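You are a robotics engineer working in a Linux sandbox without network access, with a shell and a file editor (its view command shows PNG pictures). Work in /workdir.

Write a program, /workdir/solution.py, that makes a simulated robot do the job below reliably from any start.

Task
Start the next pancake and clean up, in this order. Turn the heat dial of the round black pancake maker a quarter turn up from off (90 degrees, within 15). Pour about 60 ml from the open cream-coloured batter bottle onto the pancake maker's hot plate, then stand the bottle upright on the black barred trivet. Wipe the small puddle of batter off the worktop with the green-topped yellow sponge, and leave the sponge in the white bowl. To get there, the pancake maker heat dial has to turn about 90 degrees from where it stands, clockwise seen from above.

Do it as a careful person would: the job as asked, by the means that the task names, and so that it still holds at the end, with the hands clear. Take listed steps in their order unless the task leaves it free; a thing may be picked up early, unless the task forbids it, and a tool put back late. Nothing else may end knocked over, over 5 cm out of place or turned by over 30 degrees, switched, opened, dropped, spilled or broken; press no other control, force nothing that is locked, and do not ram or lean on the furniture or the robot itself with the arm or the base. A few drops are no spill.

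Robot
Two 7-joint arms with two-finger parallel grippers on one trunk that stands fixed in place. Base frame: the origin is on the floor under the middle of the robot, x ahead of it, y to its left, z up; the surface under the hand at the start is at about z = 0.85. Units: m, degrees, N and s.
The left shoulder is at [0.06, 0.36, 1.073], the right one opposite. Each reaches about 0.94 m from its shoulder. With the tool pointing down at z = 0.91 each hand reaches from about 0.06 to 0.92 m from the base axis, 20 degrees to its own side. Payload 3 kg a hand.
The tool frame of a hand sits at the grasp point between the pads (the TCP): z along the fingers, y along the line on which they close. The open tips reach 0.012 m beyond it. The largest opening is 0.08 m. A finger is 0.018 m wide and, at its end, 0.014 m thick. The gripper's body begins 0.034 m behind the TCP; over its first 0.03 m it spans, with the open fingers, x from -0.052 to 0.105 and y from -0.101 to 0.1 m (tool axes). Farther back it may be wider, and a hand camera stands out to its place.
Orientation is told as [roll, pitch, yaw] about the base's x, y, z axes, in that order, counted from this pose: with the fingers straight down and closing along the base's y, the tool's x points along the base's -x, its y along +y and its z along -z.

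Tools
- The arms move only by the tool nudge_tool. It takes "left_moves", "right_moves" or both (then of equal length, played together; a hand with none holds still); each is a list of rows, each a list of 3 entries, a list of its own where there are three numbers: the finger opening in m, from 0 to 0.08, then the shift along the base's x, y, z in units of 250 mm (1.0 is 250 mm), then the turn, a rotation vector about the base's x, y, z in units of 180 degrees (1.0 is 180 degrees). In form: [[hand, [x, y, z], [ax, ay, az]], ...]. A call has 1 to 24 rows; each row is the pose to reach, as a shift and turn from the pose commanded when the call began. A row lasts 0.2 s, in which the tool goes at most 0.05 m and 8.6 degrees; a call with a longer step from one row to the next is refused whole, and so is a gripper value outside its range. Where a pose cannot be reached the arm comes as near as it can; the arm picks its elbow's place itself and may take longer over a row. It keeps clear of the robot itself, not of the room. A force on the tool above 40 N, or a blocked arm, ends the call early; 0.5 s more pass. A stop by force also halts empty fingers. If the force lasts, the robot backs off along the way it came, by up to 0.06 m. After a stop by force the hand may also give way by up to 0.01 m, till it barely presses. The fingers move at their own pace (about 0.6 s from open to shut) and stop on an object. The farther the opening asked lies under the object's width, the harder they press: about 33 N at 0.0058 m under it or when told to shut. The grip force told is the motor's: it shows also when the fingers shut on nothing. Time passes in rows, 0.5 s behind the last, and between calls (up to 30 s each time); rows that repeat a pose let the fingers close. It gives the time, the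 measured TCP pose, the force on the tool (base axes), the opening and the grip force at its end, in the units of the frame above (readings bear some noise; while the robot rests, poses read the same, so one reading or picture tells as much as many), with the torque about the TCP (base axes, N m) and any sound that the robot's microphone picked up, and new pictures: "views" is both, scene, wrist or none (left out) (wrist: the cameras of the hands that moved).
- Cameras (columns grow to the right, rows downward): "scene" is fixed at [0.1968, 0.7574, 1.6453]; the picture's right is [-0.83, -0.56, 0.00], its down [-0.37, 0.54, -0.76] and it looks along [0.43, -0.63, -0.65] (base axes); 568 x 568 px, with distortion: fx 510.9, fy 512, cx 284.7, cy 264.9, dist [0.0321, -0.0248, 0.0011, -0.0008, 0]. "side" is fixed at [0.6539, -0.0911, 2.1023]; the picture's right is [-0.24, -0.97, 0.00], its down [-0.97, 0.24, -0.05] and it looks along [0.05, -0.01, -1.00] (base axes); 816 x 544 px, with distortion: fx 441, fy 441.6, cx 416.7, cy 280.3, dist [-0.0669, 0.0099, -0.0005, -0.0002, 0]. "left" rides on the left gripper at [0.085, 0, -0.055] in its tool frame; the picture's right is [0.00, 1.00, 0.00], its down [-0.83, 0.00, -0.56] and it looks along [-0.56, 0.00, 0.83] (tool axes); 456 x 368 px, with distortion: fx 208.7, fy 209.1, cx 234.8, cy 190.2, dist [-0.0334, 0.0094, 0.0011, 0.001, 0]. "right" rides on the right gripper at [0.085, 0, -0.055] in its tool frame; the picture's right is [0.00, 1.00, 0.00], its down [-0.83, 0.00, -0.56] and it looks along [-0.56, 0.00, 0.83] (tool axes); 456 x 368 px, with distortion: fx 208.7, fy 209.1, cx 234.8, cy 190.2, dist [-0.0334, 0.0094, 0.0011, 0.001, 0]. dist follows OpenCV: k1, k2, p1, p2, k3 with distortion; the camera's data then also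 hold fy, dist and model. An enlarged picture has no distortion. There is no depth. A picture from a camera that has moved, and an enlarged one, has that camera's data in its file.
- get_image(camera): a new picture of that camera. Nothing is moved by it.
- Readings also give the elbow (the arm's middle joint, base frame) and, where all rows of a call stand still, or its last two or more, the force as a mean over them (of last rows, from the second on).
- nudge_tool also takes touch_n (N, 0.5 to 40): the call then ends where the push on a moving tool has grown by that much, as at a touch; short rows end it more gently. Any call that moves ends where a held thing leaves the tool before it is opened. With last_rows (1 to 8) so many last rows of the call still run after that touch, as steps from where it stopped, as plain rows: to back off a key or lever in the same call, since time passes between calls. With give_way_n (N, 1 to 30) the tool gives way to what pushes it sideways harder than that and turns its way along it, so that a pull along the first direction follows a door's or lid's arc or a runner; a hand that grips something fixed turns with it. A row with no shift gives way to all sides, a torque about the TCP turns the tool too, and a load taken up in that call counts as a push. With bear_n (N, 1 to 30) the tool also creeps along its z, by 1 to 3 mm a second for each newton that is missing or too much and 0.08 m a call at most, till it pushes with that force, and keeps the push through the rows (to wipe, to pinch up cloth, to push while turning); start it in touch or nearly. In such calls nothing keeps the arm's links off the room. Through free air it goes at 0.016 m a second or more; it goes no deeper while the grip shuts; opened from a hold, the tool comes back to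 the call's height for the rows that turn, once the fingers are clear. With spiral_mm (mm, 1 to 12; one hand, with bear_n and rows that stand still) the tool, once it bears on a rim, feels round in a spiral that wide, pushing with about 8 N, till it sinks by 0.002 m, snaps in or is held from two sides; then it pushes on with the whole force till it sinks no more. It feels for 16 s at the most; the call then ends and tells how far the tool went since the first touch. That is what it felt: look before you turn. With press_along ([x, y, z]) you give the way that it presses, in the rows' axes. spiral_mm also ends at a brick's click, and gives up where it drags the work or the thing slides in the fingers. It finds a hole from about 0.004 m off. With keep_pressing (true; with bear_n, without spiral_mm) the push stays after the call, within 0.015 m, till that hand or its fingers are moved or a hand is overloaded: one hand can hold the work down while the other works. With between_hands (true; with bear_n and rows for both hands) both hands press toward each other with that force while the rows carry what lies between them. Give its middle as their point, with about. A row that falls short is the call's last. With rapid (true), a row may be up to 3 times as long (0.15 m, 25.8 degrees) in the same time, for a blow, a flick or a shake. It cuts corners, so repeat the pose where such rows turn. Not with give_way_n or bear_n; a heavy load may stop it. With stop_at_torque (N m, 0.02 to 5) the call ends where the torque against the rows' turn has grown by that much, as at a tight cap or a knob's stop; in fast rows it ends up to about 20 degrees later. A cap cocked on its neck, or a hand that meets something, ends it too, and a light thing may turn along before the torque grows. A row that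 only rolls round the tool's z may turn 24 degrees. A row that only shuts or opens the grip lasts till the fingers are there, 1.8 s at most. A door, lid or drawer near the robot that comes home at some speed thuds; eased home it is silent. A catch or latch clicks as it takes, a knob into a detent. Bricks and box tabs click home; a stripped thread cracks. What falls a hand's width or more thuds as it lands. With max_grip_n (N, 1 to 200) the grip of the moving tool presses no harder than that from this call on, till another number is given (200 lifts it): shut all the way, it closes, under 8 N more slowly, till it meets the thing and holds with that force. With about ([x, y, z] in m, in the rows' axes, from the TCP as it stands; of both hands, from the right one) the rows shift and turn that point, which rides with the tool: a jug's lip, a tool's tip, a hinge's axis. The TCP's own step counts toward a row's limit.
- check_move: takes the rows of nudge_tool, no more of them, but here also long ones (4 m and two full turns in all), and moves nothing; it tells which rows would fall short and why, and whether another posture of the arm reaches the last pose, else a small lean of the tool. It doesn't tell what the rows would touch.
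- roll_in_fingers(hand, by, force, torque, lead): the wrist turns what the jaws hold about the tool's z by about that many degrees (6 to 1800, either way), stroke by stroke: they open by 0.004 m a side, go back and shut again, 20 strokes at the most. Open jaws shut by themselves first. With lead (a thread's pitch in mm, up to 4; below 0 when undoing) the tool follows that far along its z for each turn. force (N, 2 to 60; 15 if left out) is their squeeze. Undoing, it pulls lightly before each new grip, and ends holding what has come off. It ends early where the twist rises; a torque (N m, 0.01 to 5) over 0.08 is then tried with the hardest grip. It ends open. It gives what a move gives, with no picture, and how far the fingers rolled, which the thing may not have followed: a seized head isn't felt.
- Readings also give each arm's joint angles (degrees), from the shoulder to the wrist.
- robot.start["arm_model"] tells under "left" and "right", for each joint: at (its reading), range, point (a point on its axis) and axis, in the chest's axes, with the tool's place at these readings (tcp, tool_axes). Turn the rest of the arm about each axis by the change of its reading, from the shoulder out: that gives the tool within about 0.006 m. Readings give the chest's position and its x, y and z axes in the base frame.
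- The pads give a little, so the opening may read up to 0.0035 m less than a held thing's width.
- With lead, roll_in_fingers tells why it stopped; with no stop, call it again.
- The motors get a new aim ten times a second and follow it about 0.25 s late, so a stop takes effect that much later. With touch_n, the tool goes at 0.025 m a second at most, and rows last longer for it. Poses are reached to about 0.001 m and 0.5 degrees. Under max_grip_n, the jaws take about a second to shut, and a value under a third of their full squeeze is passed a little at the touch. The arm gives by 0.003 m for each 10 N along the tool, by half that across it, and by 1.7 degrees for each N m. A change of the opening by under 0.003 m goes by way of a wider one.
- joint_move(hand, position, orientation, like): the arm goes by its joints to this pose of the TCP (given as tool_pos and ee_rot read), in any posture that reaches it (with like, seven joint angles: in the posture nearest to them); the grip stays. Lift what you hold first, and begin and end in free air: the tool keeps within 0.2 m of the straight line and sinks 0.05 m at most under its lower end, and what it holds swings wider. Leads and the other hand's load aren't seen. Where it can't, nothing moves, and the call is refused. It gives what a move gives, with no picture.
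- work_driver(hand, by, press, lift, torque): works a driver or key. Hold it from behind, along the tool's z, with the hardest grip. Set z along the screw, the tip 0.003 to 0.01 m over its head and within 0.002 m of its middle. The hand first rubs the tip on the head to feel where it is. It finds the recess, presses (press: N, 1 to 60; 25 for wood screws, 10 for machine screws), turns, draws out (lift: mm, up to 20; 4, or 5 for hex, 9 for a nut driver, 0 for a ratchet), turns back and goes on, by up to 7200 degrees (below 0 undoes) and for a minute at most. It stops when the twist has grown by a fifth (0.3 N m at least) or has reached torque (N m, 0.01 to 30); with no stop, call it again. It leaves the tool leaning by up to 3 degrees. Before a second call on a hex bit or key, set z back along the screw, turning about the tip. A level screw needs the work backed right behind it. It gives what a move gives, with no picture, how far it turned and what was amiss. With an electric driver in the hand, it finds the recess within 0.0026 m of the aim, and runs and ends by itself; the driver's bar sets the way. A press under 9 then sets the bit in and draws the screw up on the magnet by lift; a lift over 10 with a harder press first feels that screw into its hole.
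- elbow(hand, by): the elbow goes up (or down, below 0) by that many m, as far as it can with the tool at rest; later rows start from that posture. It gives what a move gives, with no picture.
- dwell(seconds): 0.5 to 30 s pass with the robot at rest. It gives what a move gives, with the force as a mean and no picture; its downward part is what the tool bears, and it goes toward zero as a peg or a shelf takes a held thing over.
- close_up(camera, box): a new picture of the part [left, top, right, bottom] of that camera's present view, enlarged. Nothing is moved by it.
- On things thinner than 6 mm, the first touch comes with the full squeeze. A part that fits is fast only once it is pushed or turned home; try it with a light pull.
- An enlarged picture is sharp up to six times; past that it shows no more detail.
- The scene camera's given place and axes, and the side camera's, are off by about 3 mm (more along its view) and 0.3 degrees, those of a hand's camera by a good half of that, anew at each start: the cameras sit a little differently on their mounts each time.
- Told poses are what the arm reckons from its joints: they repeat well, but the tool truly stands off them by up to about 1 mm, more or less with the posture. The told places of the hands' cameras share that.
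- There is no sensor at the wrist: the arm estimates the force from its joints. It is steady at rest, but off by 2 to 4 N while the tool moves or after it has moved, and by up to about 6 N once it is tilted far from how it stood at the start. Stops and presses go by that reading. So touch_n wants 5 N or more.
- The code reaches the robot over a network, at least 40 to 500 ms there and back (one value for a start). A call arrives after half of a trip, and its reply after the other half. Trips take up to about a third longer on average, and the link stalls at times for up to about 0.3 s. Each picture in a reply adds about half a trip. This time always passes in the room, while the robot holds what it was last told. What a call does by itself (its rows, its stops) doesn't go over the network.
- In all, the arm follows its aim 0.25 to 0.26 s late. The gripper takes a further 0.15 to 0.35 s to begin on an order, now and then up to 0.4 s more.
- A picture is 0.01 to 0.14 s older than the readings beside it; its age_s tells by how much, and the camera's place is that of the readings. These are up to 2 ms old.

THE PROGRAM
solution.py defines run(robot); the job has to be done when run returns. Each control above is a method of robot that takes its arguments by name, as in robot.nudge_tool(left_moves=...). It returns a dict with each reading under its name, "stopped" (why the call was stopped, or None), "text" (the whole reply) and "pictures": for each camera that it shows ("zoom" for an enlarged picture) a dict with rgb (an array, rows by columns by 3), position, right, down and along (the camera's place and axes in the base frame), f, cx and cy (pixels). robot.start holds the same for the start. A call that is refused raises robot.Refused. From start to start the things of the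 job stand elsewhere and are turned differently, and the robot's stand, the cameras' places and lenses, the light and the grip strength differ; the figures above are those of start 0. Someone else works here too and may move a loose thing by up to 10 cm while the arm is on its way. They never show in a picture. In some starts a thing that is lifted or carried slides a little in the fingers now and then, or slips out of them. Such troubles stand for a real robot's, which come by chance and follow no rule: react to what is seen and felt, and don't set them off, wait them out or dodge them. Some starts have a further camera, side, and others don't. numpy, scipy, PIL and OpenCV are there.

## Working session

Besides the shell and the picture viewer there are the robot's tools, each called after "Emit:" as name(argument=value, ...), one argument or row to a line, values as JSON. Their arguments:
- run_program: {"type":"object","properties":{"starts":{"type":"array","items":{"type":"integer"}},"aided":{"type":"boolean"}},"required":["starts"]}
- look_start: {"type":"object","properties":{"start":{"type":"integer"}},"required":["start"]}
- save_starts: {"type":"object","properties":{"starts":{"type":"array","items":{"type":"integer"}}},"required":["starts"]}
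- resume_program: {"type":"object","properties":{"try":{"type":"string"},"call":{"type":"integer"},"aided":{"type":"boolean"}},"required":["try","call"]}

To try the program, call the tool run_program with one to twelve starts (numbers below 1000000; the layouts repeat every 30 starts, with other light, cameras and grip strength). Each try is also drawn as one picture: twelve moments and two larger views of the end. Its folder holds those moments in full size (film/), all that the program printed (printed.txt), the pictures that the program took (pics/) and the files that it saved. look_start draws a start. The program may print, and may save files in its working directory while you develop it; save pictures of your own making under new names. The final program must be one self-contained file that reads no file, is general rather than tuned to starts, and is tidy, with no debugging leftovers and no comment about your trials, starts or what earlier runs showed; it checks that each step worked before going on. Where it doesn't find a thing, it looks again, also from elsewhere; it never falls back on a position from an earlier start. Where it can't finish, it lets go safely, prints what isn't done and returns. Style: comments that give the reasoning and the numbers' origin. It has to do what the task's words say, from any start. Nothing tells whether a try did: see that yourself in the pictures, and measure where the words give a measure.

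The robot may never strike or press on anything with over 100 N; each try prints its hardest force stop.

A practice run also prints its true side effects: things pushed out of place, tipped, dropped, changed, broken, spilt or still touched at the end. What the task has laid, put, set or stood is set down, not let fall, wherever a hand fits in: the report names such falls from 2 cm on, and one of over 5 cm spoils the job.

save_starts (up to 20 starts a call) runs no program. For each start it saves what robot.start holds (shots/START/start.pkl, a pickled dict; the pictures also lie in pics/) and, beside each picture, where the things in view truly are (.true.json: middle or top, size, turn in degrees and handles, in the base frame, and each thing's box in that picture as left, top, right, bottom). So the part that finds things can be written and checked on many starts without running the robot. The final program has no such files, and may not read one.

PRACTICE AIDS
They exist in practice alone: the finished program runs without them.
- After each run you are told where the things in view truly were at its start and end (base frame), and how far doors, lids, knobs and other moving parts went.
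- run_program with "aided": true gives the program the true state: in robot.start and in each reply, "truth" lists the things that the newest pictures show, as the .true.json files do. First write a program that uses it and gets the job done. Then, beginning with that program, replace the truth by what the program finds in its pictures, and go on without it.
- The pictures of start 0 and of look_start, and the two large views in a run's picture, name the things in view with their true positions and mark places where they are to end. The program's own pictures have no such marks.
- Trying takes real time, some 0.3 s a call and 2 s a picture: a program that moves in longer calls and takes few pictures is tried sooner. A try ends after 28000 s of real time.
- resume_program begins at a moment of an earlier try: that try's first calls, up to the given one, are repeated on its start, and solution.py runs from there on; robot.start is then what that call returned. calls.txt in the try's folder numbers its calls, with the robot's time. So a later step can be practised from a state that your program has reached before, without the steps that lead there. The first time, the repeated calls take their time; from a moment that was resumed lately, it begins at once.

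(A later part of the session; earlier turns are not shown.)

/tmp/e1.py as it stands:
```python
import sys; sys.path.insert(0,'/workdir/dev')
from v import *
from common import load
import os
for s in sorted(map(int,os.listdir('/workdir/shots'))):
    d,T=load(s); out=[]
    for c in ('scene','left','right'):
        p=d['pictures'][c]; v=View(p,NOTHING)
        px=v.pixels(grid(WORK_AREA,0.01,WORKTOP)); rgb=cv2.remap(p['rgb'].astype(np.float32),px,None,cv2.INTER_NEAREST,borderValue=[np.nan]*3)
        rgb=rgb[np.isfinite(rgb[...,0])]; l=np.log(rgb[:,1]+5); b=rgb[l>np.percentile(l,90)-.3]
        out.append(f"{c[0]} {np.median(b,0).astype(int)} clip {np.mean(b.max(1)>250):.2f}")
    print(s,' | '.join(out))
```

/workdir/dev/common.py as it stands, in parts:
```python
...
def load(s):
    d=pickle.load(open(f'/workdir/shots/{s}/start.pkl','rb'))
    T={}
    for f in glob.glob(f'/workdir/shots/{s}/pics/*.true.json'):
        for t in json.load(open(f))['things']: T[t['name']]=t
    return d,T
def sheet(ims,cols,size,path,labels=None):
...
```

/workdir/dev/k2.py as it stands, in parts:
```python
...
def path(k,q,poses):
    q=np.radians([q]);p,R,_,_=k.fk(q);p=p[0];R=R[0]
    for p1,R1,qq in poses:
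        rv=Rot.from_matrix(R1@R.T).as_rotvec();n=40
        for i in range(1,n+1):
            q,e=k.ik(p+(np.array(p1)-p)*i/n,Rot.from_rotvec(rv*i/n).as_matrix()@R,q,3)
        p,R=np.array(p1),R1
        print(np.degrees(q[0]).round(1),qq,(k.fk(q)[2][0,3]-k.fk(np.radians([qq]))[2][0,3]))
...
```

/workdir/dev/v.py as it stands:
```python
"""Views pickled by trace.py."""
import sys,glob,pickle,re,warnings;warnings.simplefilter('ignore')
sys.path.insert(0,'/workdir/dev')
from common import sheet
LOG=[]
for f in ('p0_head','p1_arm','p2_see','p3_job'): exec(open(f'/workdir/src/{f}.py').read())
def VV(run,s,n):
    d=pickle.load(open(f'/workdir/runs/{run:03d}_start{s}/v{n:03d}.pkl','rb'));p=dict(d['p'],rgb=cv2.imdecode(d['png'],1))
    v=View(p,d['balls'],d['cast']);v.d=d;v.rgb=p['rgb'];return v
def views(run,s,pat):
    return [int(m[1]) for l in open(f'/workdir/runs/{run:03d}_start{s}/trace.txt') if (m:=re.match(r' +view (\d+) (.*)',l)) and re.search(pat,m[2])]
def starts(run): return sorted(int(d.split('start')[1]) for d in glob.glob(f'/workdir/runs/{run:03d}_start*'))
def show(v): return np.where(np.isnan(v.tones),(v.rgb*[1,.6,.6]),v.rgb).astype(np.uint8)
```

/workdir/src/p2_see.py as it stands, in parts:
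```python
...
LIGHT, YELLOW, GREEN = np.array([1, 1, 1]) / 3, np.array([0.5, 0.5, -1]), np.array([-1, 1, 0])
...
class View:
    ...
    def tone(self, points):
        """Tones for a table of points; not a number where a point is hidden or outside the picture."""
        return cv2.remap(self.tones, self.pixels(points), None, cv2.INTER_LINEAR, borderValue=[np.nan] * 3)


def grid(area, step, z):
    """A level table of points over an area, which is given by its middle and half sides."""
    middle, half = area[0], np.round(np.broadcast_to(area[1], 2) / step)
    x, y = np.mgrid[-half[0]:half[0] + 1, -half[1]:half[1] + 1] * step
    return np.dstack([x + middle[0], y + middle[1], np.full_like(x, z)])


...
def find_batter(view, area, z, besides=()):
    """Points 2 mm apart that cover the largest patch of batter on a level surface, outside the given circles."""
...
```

```bash
cd /workdir && python3 /tmp/e1.py | tail -n 20; grep -v "^      t" runs/026_start54/trace.txt | cut -c1-150 | head -n 150
```

```text
54 s [236 231 202] clip 0.00 | l [223 201 164] clip 0.00 | r [254 253 222] clip 0.80
1001 s [234 232 211] clip 0.04 | l [224 216 193] clip 0.15 | r [185 187 169] clip 0.00
1002 s [197 198 181] clip 0.00 | l [191 189 171] clip 0.00 | r [178 180 166] clip 0.00
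1003 s [192 198 190] clip 0.00 | l [201 206 197] clip 0.00 | r [189 189 178] clip 0.00
1004 s [202 201 187] clip 0.00 | l [201 202 183] clip 0.00 | r [220 217 196] clip 0.00
1005 s [192 176 146] clip 0.00 | l [201 194 165] clip 0.00 | r [209 191 159] clip 0.00
1006 s [188 188 174] clip 0.00 | l [168 160 145] clip 0.00 | r [167 168 154] clip 0.00
1007 s [185 183 169] clip 0.00 | l [183 179 165] clip 0.00 | r [181 177 162] clip 0.00
1008 s [202 216 213] clip 0.00 | l [215 222 209] clip 0.00 | r [204 209 198] clip 0.00
1009 s [209 197 170] clip 0.00 | l [180 174 153] clip 0.00 | r [207 191 162] clip 0.00
1010 s [192 188 169] clip 0.00 | l [237 231 209] clip 0.04 | r [207 205 180] clip 0.00
1011 s [222 213 185] clip 0.00 | l [229 224 201] clip 0.00 | r [210 203 176] clip 0.00
1012 s [247 231 206] clip 0.43 | l [212 210 189] clip 0.00 | r [181 178 158] clip 0.00
1013 s [233 234 217] clip 0.02 | l [214 215 196] clip 0.00 | r [218 215 196] clip 0.00
1014 s [211 197 170] clip 0.00 | l [204 194 168] clip 0.00 | r [218 206 180] clip 0.00
1015 s [219 211 186] clip 0.00 | l [234 234 213] clip 0.00 | r [211 211 189] clip 0.00
1016 s [246 234 206] clip 0.23 | l [249 242 211] clip 0.41 | r [181 179 161] clip 0.00
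1017 s [215 213 192] clip 0.11 | l [198 203 192] clip 0.00 | r [210 209 188] clip 0.00
1018 s [243 230 202] clip 0.29 | l [225 217 190] clip 0.02 | r [223 213 185] clip 0.01
1019 s [199 207 199] clip 0.00 | l [191 201 193] clip 0.00 | r [182 181 168] clip 0.00
   view 1 scene __init__ run
    locate trivet 0.6 [ 0.484 -0.434  0.868] [0.679]
    locate bowl 0.6 [ 0.918 -0.421  0.918] [0.83]
    locate dinner plate 0.6 [ 0.7988 -0.0936  0.872 ] [0.896]
    locate bottle 0.6 [ 0.442 -0.008  0.85 ] [0.631 0.776]
    locate sponge 0.6 [ 0.4765 -0.2475 84.1448] [0.061 0.093]
   view 2 left __init__ run
    locate pancake maker 0.6 [0.726  0.2834 0.912 ] [0.774]
    locate bowl 0.6 [ 0.917 -0.424  0.918] [0.834]
    locate dinner plate 0.6 [ 0.8033 -0.0993  0.872 ] [0.94]
   view 3 right __init__ run
    locate trivet 0.6 [ 0.489 -0.433  0.868] [0.811]
    locate dinner plate 0.6 [ 0.803 -0.1    0.872] [0.715]
    locate bottle 0.6 [ 0.448 -0.013  0.85 ] [0.895 0.628]
    locate sponge 0.6 [ 0.4827 -0.2486 84.6039] [0.06 0.09]
  travel park/l [None, 0.93, 0.0, 0.043, 1.0, 1.0] q[ -5. -19. -22. 111.  -7.  87. -26.] [0.4501 0.6003 1.2498]
  travel watch/r [None, 0.93, 5.0, 0.014, 55.0, 80.0] q[ 17.  24.  18.  54.   4. 118.  35.] [ 0.5592 -0.0502  1.2682]
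   view 4 right take_stock attempt
    locate pancake maker 0.6 [0.7099 0.2729 0.912 ] [0.617]
    locate trivet 0.6 [ 0.4893 -0.4313  0.868 ] [0.754]
    locate dinner plate 0.6 [ 0.803 -0.099  0.872] [0.79]
    locate bottle 0.6 [ 0.449 -0.012  0.85 ] [0.862 0.472]
    locate sponge 0.6 [ 0.4836 -0.2471 84.8314] [0.059 0.089]
  travel watch/r [None, 0.93, 3.0, 0.044, 58.0, 80.0] q[ -7.  23.  -0.  57.  16. 111.  57.] [ 0.6695 -0.3762  1.2685]
   view 5 right take_stock attempt
    locate trivet 0.6 [ 0.492 -0.434  0.868] [0.757]
    locate sponge 0.6 [ 0.4851 -0.2478 84.7166] [0.06 0.09]
  travel park/r [None, 0.93, 0.0, 0.038, 1.0, 1.0] q[-5. -3.  3. 96.  0. 87. -2.] [ 0.6    -0.3797  1.2496]
  travel watch/l [None, 0.93, 15.0, 0.026, 52.0, 80.0] q[13.  8. -7. 79.  2. 96.  7.] [0.6356 0.283  1.2582]
   view 6 left find turn_dial
    locate pancake maker 0.6 [0.7285 0.2865 0.912 ] [0.804]
    locate dinner plate 0.6 [ 0.804 -0.099  0.872] [0.939]
    find_panel 163.5 [0.883]
  travel read/l [None, 0.93, 0.0, 0.036, 1.0, 1.0] q[ 11.   5.  -7. 126.  -2.  60. -12.] [0.5607 0.3363 0.9746]
   view 7 left look_closely read
   view 8 left read turn_dial
    read_dial (array([0.5586, 0.3385, 0.8894]), np.float64(1.0)) [0.474 0.474 0.889]
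  travel read/l [None, 0.93, 0.0, 0.041, 1.0, 1.0] q[  0.   1. -15. 139.  53.  55.  15.] [0.5372 0.3848 0.9587]
   view 9 left look_closely read
   view 10 left read turn_dial
    read_dial (array([0.5591, 0.3419, 0.8892]), np.float64(1.0)) [0.472 0.472 0.868]
  travel turn_dial/l [None, 0.93, 0.0, 0.025, 1.0, 1.0] q[  0. -11.   3. 156.  26.  14.  52.] [0.523  0.3505 0.971 ]
  travel read/l [None, 0.93, 0.0, 0.027, 1.0, 1.0] q[-13.   5.  17. 126.  -4.  60. -10.] [0.5601 0.3367 0.9742]
   view 11 left look_closely read
   view 12 left read turn_dial
    read_dial (array([0.5584, 0.3388, 0.8893]), np.float64(89.5)) [0.473 0.473 0.889]
>> The heat dial stands at 90 degrees.
  travel park/l [None, 0.93, 0.0, 0.042, 1.0, 1.0] q[-27. -18.  -4. 112.  -1.  86. -31.] [0.4491 0.5998 1.2498]
  travel watch/r [None, 0.93, 5.0, 0.025, 54.0, 80.0] q[ 15.   9.  23.  77.   9. 109.  40.] [ 0.4676 -0.0117  1.2685]
   view 13 right find take_bottle
    locate pancake maker 0.6 [0.7018 0.2728 0.912 ] [0.7]
    locate trivet 0.6 [ 0.488 -0.431  0.868] [0.735]
    locate dinner plate 0.6 [ 0.803 -0.099  0.872] [0.687]
    locate bottle 0.6 [ 0.447 -0.012  0.85 ] [0.923 0.583]
    locate sponge 0.6 [ 0.4821 -0.2471 85.1626] [0.059 0.089]
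  travel take_bottle/r [None, 0.93, 12.0, 0.016, 6.0, 22.0] q[ 39.  -7.  41. 135. -80.  95. -50.] [0.3361 0.0286 1.1542]
   view 14 right take_bottle pour
    locate bottle 0.35 [ 0.451 -0.012  0.85 ] [0.844 0.638]
   view 15 right take_bottle pour
    fit_bottle (array([ 0.448, -0.011,  0.85 ]), np.float64(0.7483495547350679)) [0.748]
   view 16 right take_bottle pour
    fit_bottle (array([ 0.4488, -0.0122,  0.85  ]), np.float64(0.7509373064948885)) [0.751]
   view 17 right take_bottle pour
    fit_bottle (array([ 0.4508, -0.0132,  0.85  ]), np.float64(0.7535990209552159)) [0.754]
   view 18 right check_pinch take_bottle
    bottle_sag -0.01 []
  travel watch/l [None, 0.93, 14.0, 0.029, 51.0, 80.0] q[ 15.   5. -10.  84.  -1.  95. -26.] [0.6239 0.3179 1.2586]
   view 19 left find pour
    locate pancake maker 0.6 [0.728 0.287 0.912] [0.801]
    locate dinner plate 0.6 [ 0.802 -0.099  0.872] [0.94]
    locate sponge 0.6 [ 0.4948 -0.2441 84.5435] [0.037 0.089]
  travel pour/r [None, 0.93, 0.0, 0.01, 5.0, 5.0] q[  27.   43.   25.   86. -130.   64.  -51.] [0.71   0.1514 1.0447]
   view 20 right check_pinch pour
    bottle_sag -0.01 []
   view 21 left pour attempt
    locate pancake maker 0.35 [0.7268 0.2835 0.912 ] [0.795]
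   view 22 left poured pour
    batter 0.0 cm2 
   view 23 left poured tip
    batter 26.0 cm2 [0.7255 0.2855 0.9191]
   view 24 left poured tip
    batter 69.8 cm2 [0.7236 0.2872 0.9191]
   view 25 left poured tip
    batter 106.9 cm2 [0.7235 0.2851 0.9191]
   view 26 left poured tip
    batter 135.9 cm2 [0.7234 0.2858 0.9191]
   view 27 left poured pour
    batter 211.0 cm2 [0.7263 0.2864 0.9191]
>> About 65 ml of batter are on the hot plate.
   view 28 right check_pinch stand_bottle
    bottle_sag -0.01 []
  travel park/l [None, 0.93, 0.0, 0.04, 1.0, 1.0] q[  1. -20. -26. 111.  -9.  87. -24.] [0.4496 0.6005 1.2497]
  travel carry_bottle_over/r [None, 0.93, 7.0, 0.012, 8.0, 25.0] q[   6.  -17.    9.  164. -110.   74.  -30.] [ 0.4805 -0.42    1.045 ]
   view 29 scene look_closely stand_bottle
   view 30 scene stand_bottle attempt
    locate trivet 0.35 [ 0.484 -0.434  0.868] [0.47]
  travel watch/r [None, 0.93, 5.0, 0.032, 49.0, 80.0] q[ -8.  -4.  -0.  92.  -3. 111.  -8.] [ 0.5108 -0.4342  1.2684]
   view 31 right find stand_bottle
    locate trivet 0.6 [ 0.49  -0.436  0.868] [0.664]
    locate bowl 0.6 [ 0.921 -0.427  0.918] [0.638]
    locate bottle 0.6 [ 0.49  -0.432  0.868] [0.924 0.76 ]
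    locate sponge 0.6 [ 0.4831 -0.2505 85.0242] [0.06 0.09]
>> The bottle stands on the trivet.
  travel park/r [None, 0.93, 0.0, 0.04, 1.0, 1.0] q[-5. -3.  3. 96.  0. 87. -2.] [ 0.6002 -0.3799  1.2501]
  travel watch/r [None, 0.93, 5.0, 0.021, 56.0, 80.0] q[ 15.  20.  18.  69.   4. 108.  33.] [ 0.5628 -0.0499  1.2183]
   view 32 right batter_on_worktop find_puddle
    locate dinner plate 0.6 [ 0.803 -0.099  0.872] [0.77]
    batter 567.2 cm2 [ 0.6755 -0.3807  0.85  ]
  travel watch/r [None, 0.93, 5.0, 0.044, 59.0, 80.0] q[  2.  -6.   9. 101.   5. 103.  11.] [ 0.5063 -0.2509  1.2183]
   view 33 right find take_sponge
    locate dinner plate 0.6 [ 0.803 -0.1    0.872] [0.863]
    locate bottle 0.6 [ 0.491 -0.43   0.868] [0.951 0.703]
    locate sponge 0.6 [ 0.4831 -0.2489 85.2527] [0.06  0.089]
  travel take_sponge/r [None, 0.93, 0.0, 0.014, 7.0, 10.0] q[ 11. -13.   4. 145.   1.  47. -71.] [ 0.4825 -0.2484  0.9936]
   view 34 right take_sponge wipe
    locate sponge 0.35 [ 0.4846 -0.2511 83.9611] [0.061 0.091]
   view 35 right take_sponge wipe
    locate sponge 0.35 [ 0.4843 -0.253  84.1312] [0.06 0.09]
  travel watch/r [None, 0.93, 12.0, 0.029, 14.0, 80.0] q[  1.  10.   3.  97. -13.  73.  97.] [ 0.6756 -0.3631  1.1237]
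   view 36 right batter_on_worktop wipe
    batter 18.6 cm2 [ 0.7531 -0.4611  0.85  ]
  travel stroke_over/r [None, 0.93, 5.0, 0.025, 3.0, 12.0] q[-20.  38.  10.  84.  -7.  58.  -8.] [ 0.7611 -0.5106  0.9339]
  travel watch/r [None, 0.93, 5.0, 0.026, 53.0, 80.0] q[-11.  23.  12.  80.  -5.  81.   1.] [ 0.7288 -0.3806  1.1195]
   view 37 right batter_on_worktop wipe
    locate dinner plate 0.6 [ 0.8036 -0.1004  0.872 ] [0.67]
    batter 119.1 cm2 [ 0.686  -0.4413  0.85  ]
  travel stroke_over/r FAILED the right arm has no clear way q[-11.  23.  12.  80.  -5.  81.   1.]
>> Setback: the right arm has no clear way.
  travel park/l [None, 0.93, 0.0, 0.048, 1.0, 1.0] q[  0. -20. -26. 111.  -9.  87. -24.] [0.45   0.6001 1.25  ]
  travel park/r [None, 0.93, 0.0, 0.04, 1.0, 1.0] q[-14.  -3.  11.  96.   0.  87.  -3.] [ 0.5997 -0.3804  1.2502]
  travel watch/r [None, 0.93, 5.0, 0.026, 55.0, 80.0] q[-11.  23.  11.  79.  -4.  81.   1.] [ 0.7296 -0.381   1.1192]
   view 38 right batter_on_worktop wipe
    batter 0.0 cm2 
>> The puddle is wiped up.
  travel watch/r [None, 0.93, 25.0, 0.045, 18.0, 80.0] q[-14.  19.  11.  90.  -2.  44.  -4.] [ 0.8008 -0.4208  1.1514]
   view 39 right find leave_sponge
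    locate bowl 0.35 [ 0.9227 -0.4257  0.918 ] [0.469]
  travel leave_sponge/r [None, 0.93, 17.0, 0.006, 13.0, 35.0] q[-7. 60.  8. 38. -6. 62. -3.] [ 0.9184 -0.4207  1.0213]
   view 40 right leave_sponge attempt
    locate bowl 0.35 None [0.148]
>> Setback: the bowl is no longer where it was.
  travel park/l [None, 0.93, 0.0, 0.048, 1.0, 1.0] q[  0. -20. -26. 111.  -9.  87. -24.] [0.45   0.6001 1.25  ]
  travel park/r [None, 0.93, 0.0, 0.027, 1.0, 1.0] q[-14.  -3.  11.  96.   1.  87.  -2.] [ 0.5995 -0.3798  1.2505]
  travel watch/r [None, 0.93, 25.0, 0.045, 18.0, 80.0] q[-13.  19.  10.  90.  -1.  44.  -4.] [ 0.8011 -0.4214  1.151 ]
   view 41 right find leave_sponge
    locate bowl 0.35 [ 0.922 -0.426  0.918] [0.451]
  travel leave_sponge/r [None, 0.93, 17.0, 0.006, 13.0, 35.0] q[-7. 60.  7. 38. -5. 62. -3.] [ 0.9183 -0.4204  1.0205]
   view 42 right leave_sponge attempt
    locate bowl 0.35 None [0.216]
>> Setback: the bowl is no longer where it was.
```

```bash
cd /workdir && cat > /tmp/e2.py <<'E'
import sys; sys.path.insert(0,'/workdir/dev')
from v import *
ns=[3,4,5,32,33,36,37,38,39]
sheet([VV(26,54,n).rgb for n in ns],3,(456,368),'/tmp/a.png',ns)
E
python3 /tmp/e2.py
```

```text
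(no output)
```

View /tmp/a.png

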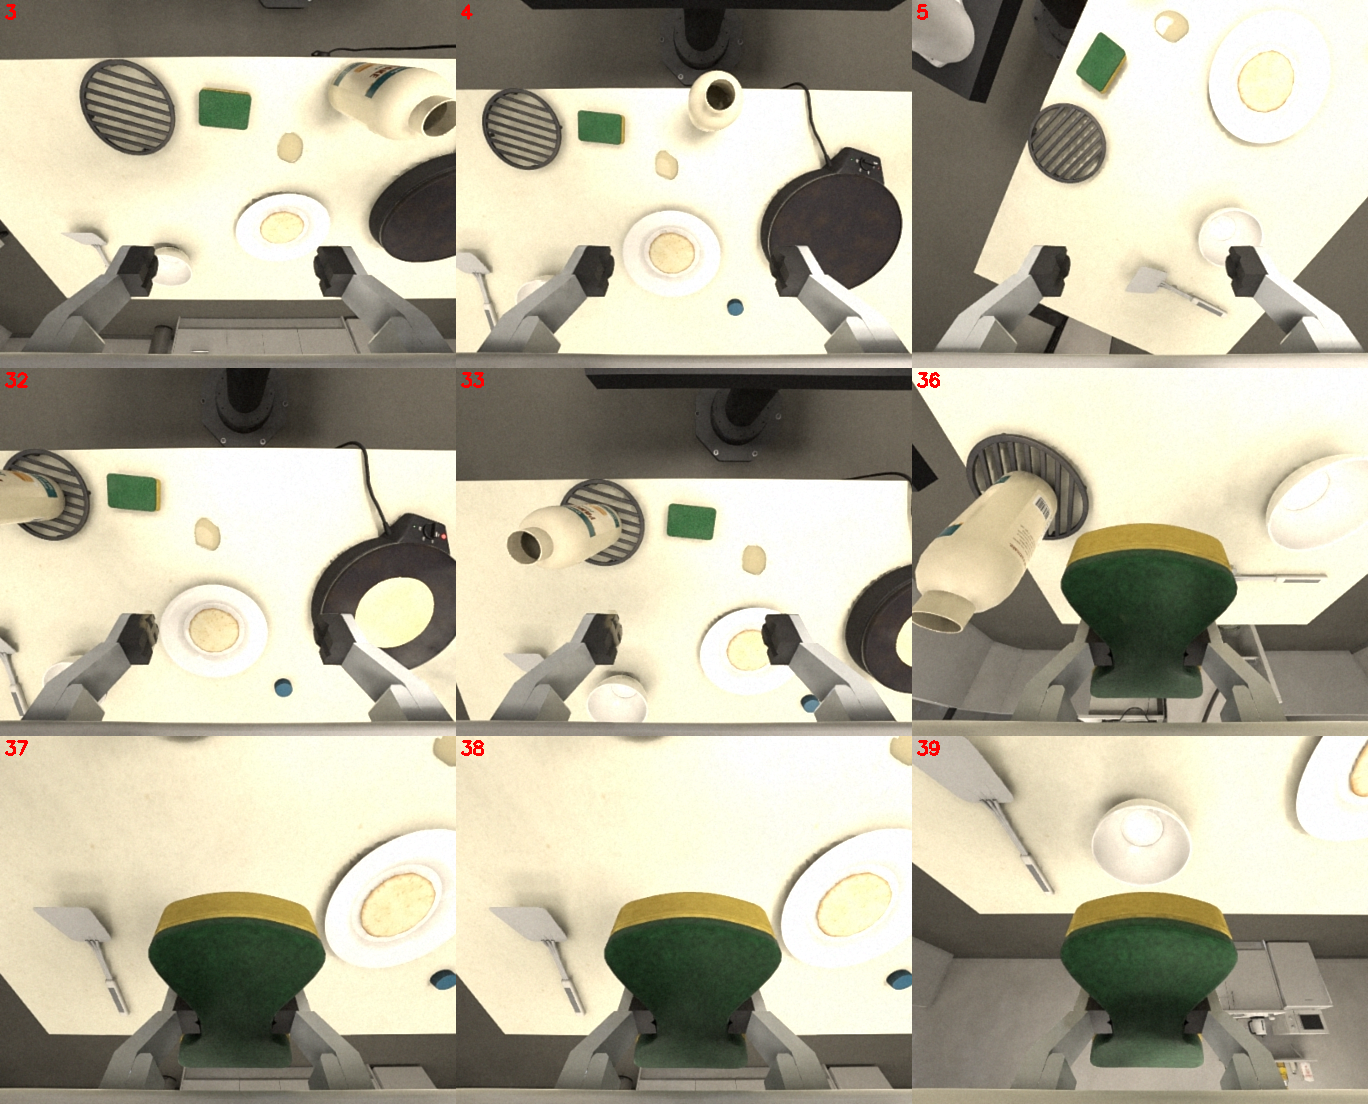

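```bash
cd /workdir && cp -r src /tmp/src_026 && for r in 019 020 021 022 026; do echo -n "$r: "; ls runs/${r}_*/v*.pkl 2>/dev/null | wc -l; done; cat > /tmp/e3.py <<'E'
import sys; sys.path.insert(0,'/workdir/dev')
from v import *
from common import load
ims=[];lab=[]
for s,c in [(0,'left'),(8,'left'),(38,'left'),(39,'left'),(1016,'left'),(31,'left')]:
    ims.append(load(s)[0]['pictures'][c]['rgb']);lab.append(f'{s}{c}')
sheet(ims,3,(456,368),'/tmp/a.png',lab)
# hot plate before the pour: brightest patch; pool: darkest part
for run in (19,21,22,26):
  for s in starts(run):
    ns=views(run,s,'poured pour')
    if len(ns)<2: continue
    out=[]
    for n in (ns[0],ns[-1]):
        v=VV(run,s,n); m=v.d['places']['pancake maker']
        pts=grid((m,0.11),0.002,0.919); t=v.tone(pts); L=t@LIGHT
        if n==ns[0]:
            o=ndimage.grey_opening(np.nan_to_num(L,nan=-5),5); out.append(f"plate med {np.nanmedian(L):.2f} max {o.max():.2f} Y {(t@YELLOW).flat[o.argmax()]:.2f}")
        else:
            p=find_batter(v,(m,0.11),0.919)
            if len(p):
                t=v.tone(p[None])[0]; out.append(f"pool L {np.nanpercentile(t@LIGHT,[2,10,50,98]).round(2)} Y-G {np.nanpercentile(t@(YELLOW-GREEN),[2,50]).round(2)}")
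    print(run,s,*out)
E
python3 /tmp/e3.py
```

```text
019: 251
020: 500
021: 339
022: 353
026: 480
21 21 plate med -1.51 max -0.84 Y -0.04 pool L [-0.52 -0.34 -0.2  -0.03] Y-G [0.09 0.17]
21 22 plate med -1.51 max -0.70 Y -0.02 pool L [-0.61 -0.37 -0.14  0.04] Y-G [0.09 0.22]
21 23 plate med -1.53 max -0.52 Y -0.02 pool L [-0.62 -0.37 -0.21  0.01] Y-G [0.11 0.21]
21 24 plate med -1.48 max -0.80 Y -0.01 pool L [-0.59 -0.35 -0.15  0.09] Y-G [0.08 0.2 ]
21 27 plate med -1.50 max -0.69 Y -0.01 pool L [-0.67 -0.34 -0.13  0.  ] Y-G [0.13 0.23]
21 28 plate med -1.51 max -0.73 Y -0.01 pool L [-0.59 -0.34 -0.17  0.04] Y-G [0.1  0.19]
21 31 plate med -1.47 max -0.60 Y -0.01 pool L [-0.64 -0.31 -0.08  0.12] Y-G [0.11 0.22]
21 32 plate med -1.54 max -1.06 Y -0.01 pool L [-0.58 -0.35 -0.21 -0.05] Y-G [0.11 0.21]
22 33 plate med -1.50 max -0.75 Y -0.01 pool L [-0.63 -0.34 -0.15 -0.03] Y-G [0.12 0.22]
22 34 plate med -1.53 max -0.84 Y -0.00 pool L [-0.59 -0.35 -0.16  0.07] Y-G [0.09 0.23]
22 35 plate med -1.51 max -0.80 Y -0.01 pool L [-0.64 -0.34 -0.15  0.06] Y-G [0.11 0.21]
22 37 plate med -1.54 max -1.30 Y -0.01 pool L [-0.58 -0.35 -0.21 -0.06] Y-G [0.11 0.21]
22 38 plate med -1.54 max -1.02 Y -0.02
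22 39 plate med -1.55 max -0.74 Y -0.03 pool L [-0.62 -0.35 -0.13  0.07] Y-G [0.1 0.2]
22 40 plate med -1.51 max -0.54 Y -0.02 pool L [-0.54 -0.3  -0.14 -0.  ] Y-G [0.1  0.19]
22 44 plate med -1.49 max -0.81 Y -0.01 pool L [-0.59 -0.33 -0.1   0.11] Y-G [0.1  0.22]
26 45 plate med -1.51 max -0.93 Y -0.02 pool L [-0.52 -0.33 -0.19  0.01] Y-G [0.09 0.18]
26 46 plate med -1.48 max -0.78 Y -0.00 pool L [-0.47 -0.3  -0.17 -0.01] Y-G [0.1  0.17]
26 47 plate med -1.54 max -1.04 Y -0.01 pool L [-0.56 -0.4  -0.26 -0.1 ] Y-G [0.1  0.16]
26 48 plate med -1.51 max -0.76 Y -0.01 pool L [-0.53 -0.33 -0.18 -0.01] Y-G [0.1  0.17]
26 49 plate med -1.52 max -1.12 Y -0.02 pool L [-0.49 -0.34 -0.21 -0.05] Y-G [0.09 0.18]
26 50 plate med -1.56 max -0.78 Y -0.01 pool L [-0.59 -0.4  -0.27 -0.08] Y-G [0.11 0.18]
26 51 plate med -1.50 max -0.86 Y -0.01 pool L [-0.56 -0.35 -0.22 -0.07] Y-G [0.1  0.17]
26 52 plate med -1.52 max -0.96 Y -0.01 pool L [-0.52 -0.34 -0.21 -0.05] Y-G [0.09 0.17]
26 53 plate med -1.54 max -0.93 Y -0.02 pool L [-0.54 -0.37 -0.23 -0.07] Y-G [0.1  0.19]
26 54 plate med -1.53 max -0.58 Y -0.01 pool L [-0.66 -0.41 -0.2  -0.05] Y-G [0.11 0.21]
26 55 plate med -1.50 max -0.83 Y 0.06 pool L [-0.73 -0.41 -0.2  -0.04] Y-G [0.2  0.33]
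26 56 plate med -1.57 max -1.14 Y -0.01 pool L [-0.42 -0.32 -0.22 -0.07] Y-G [0.1  0.17]
```

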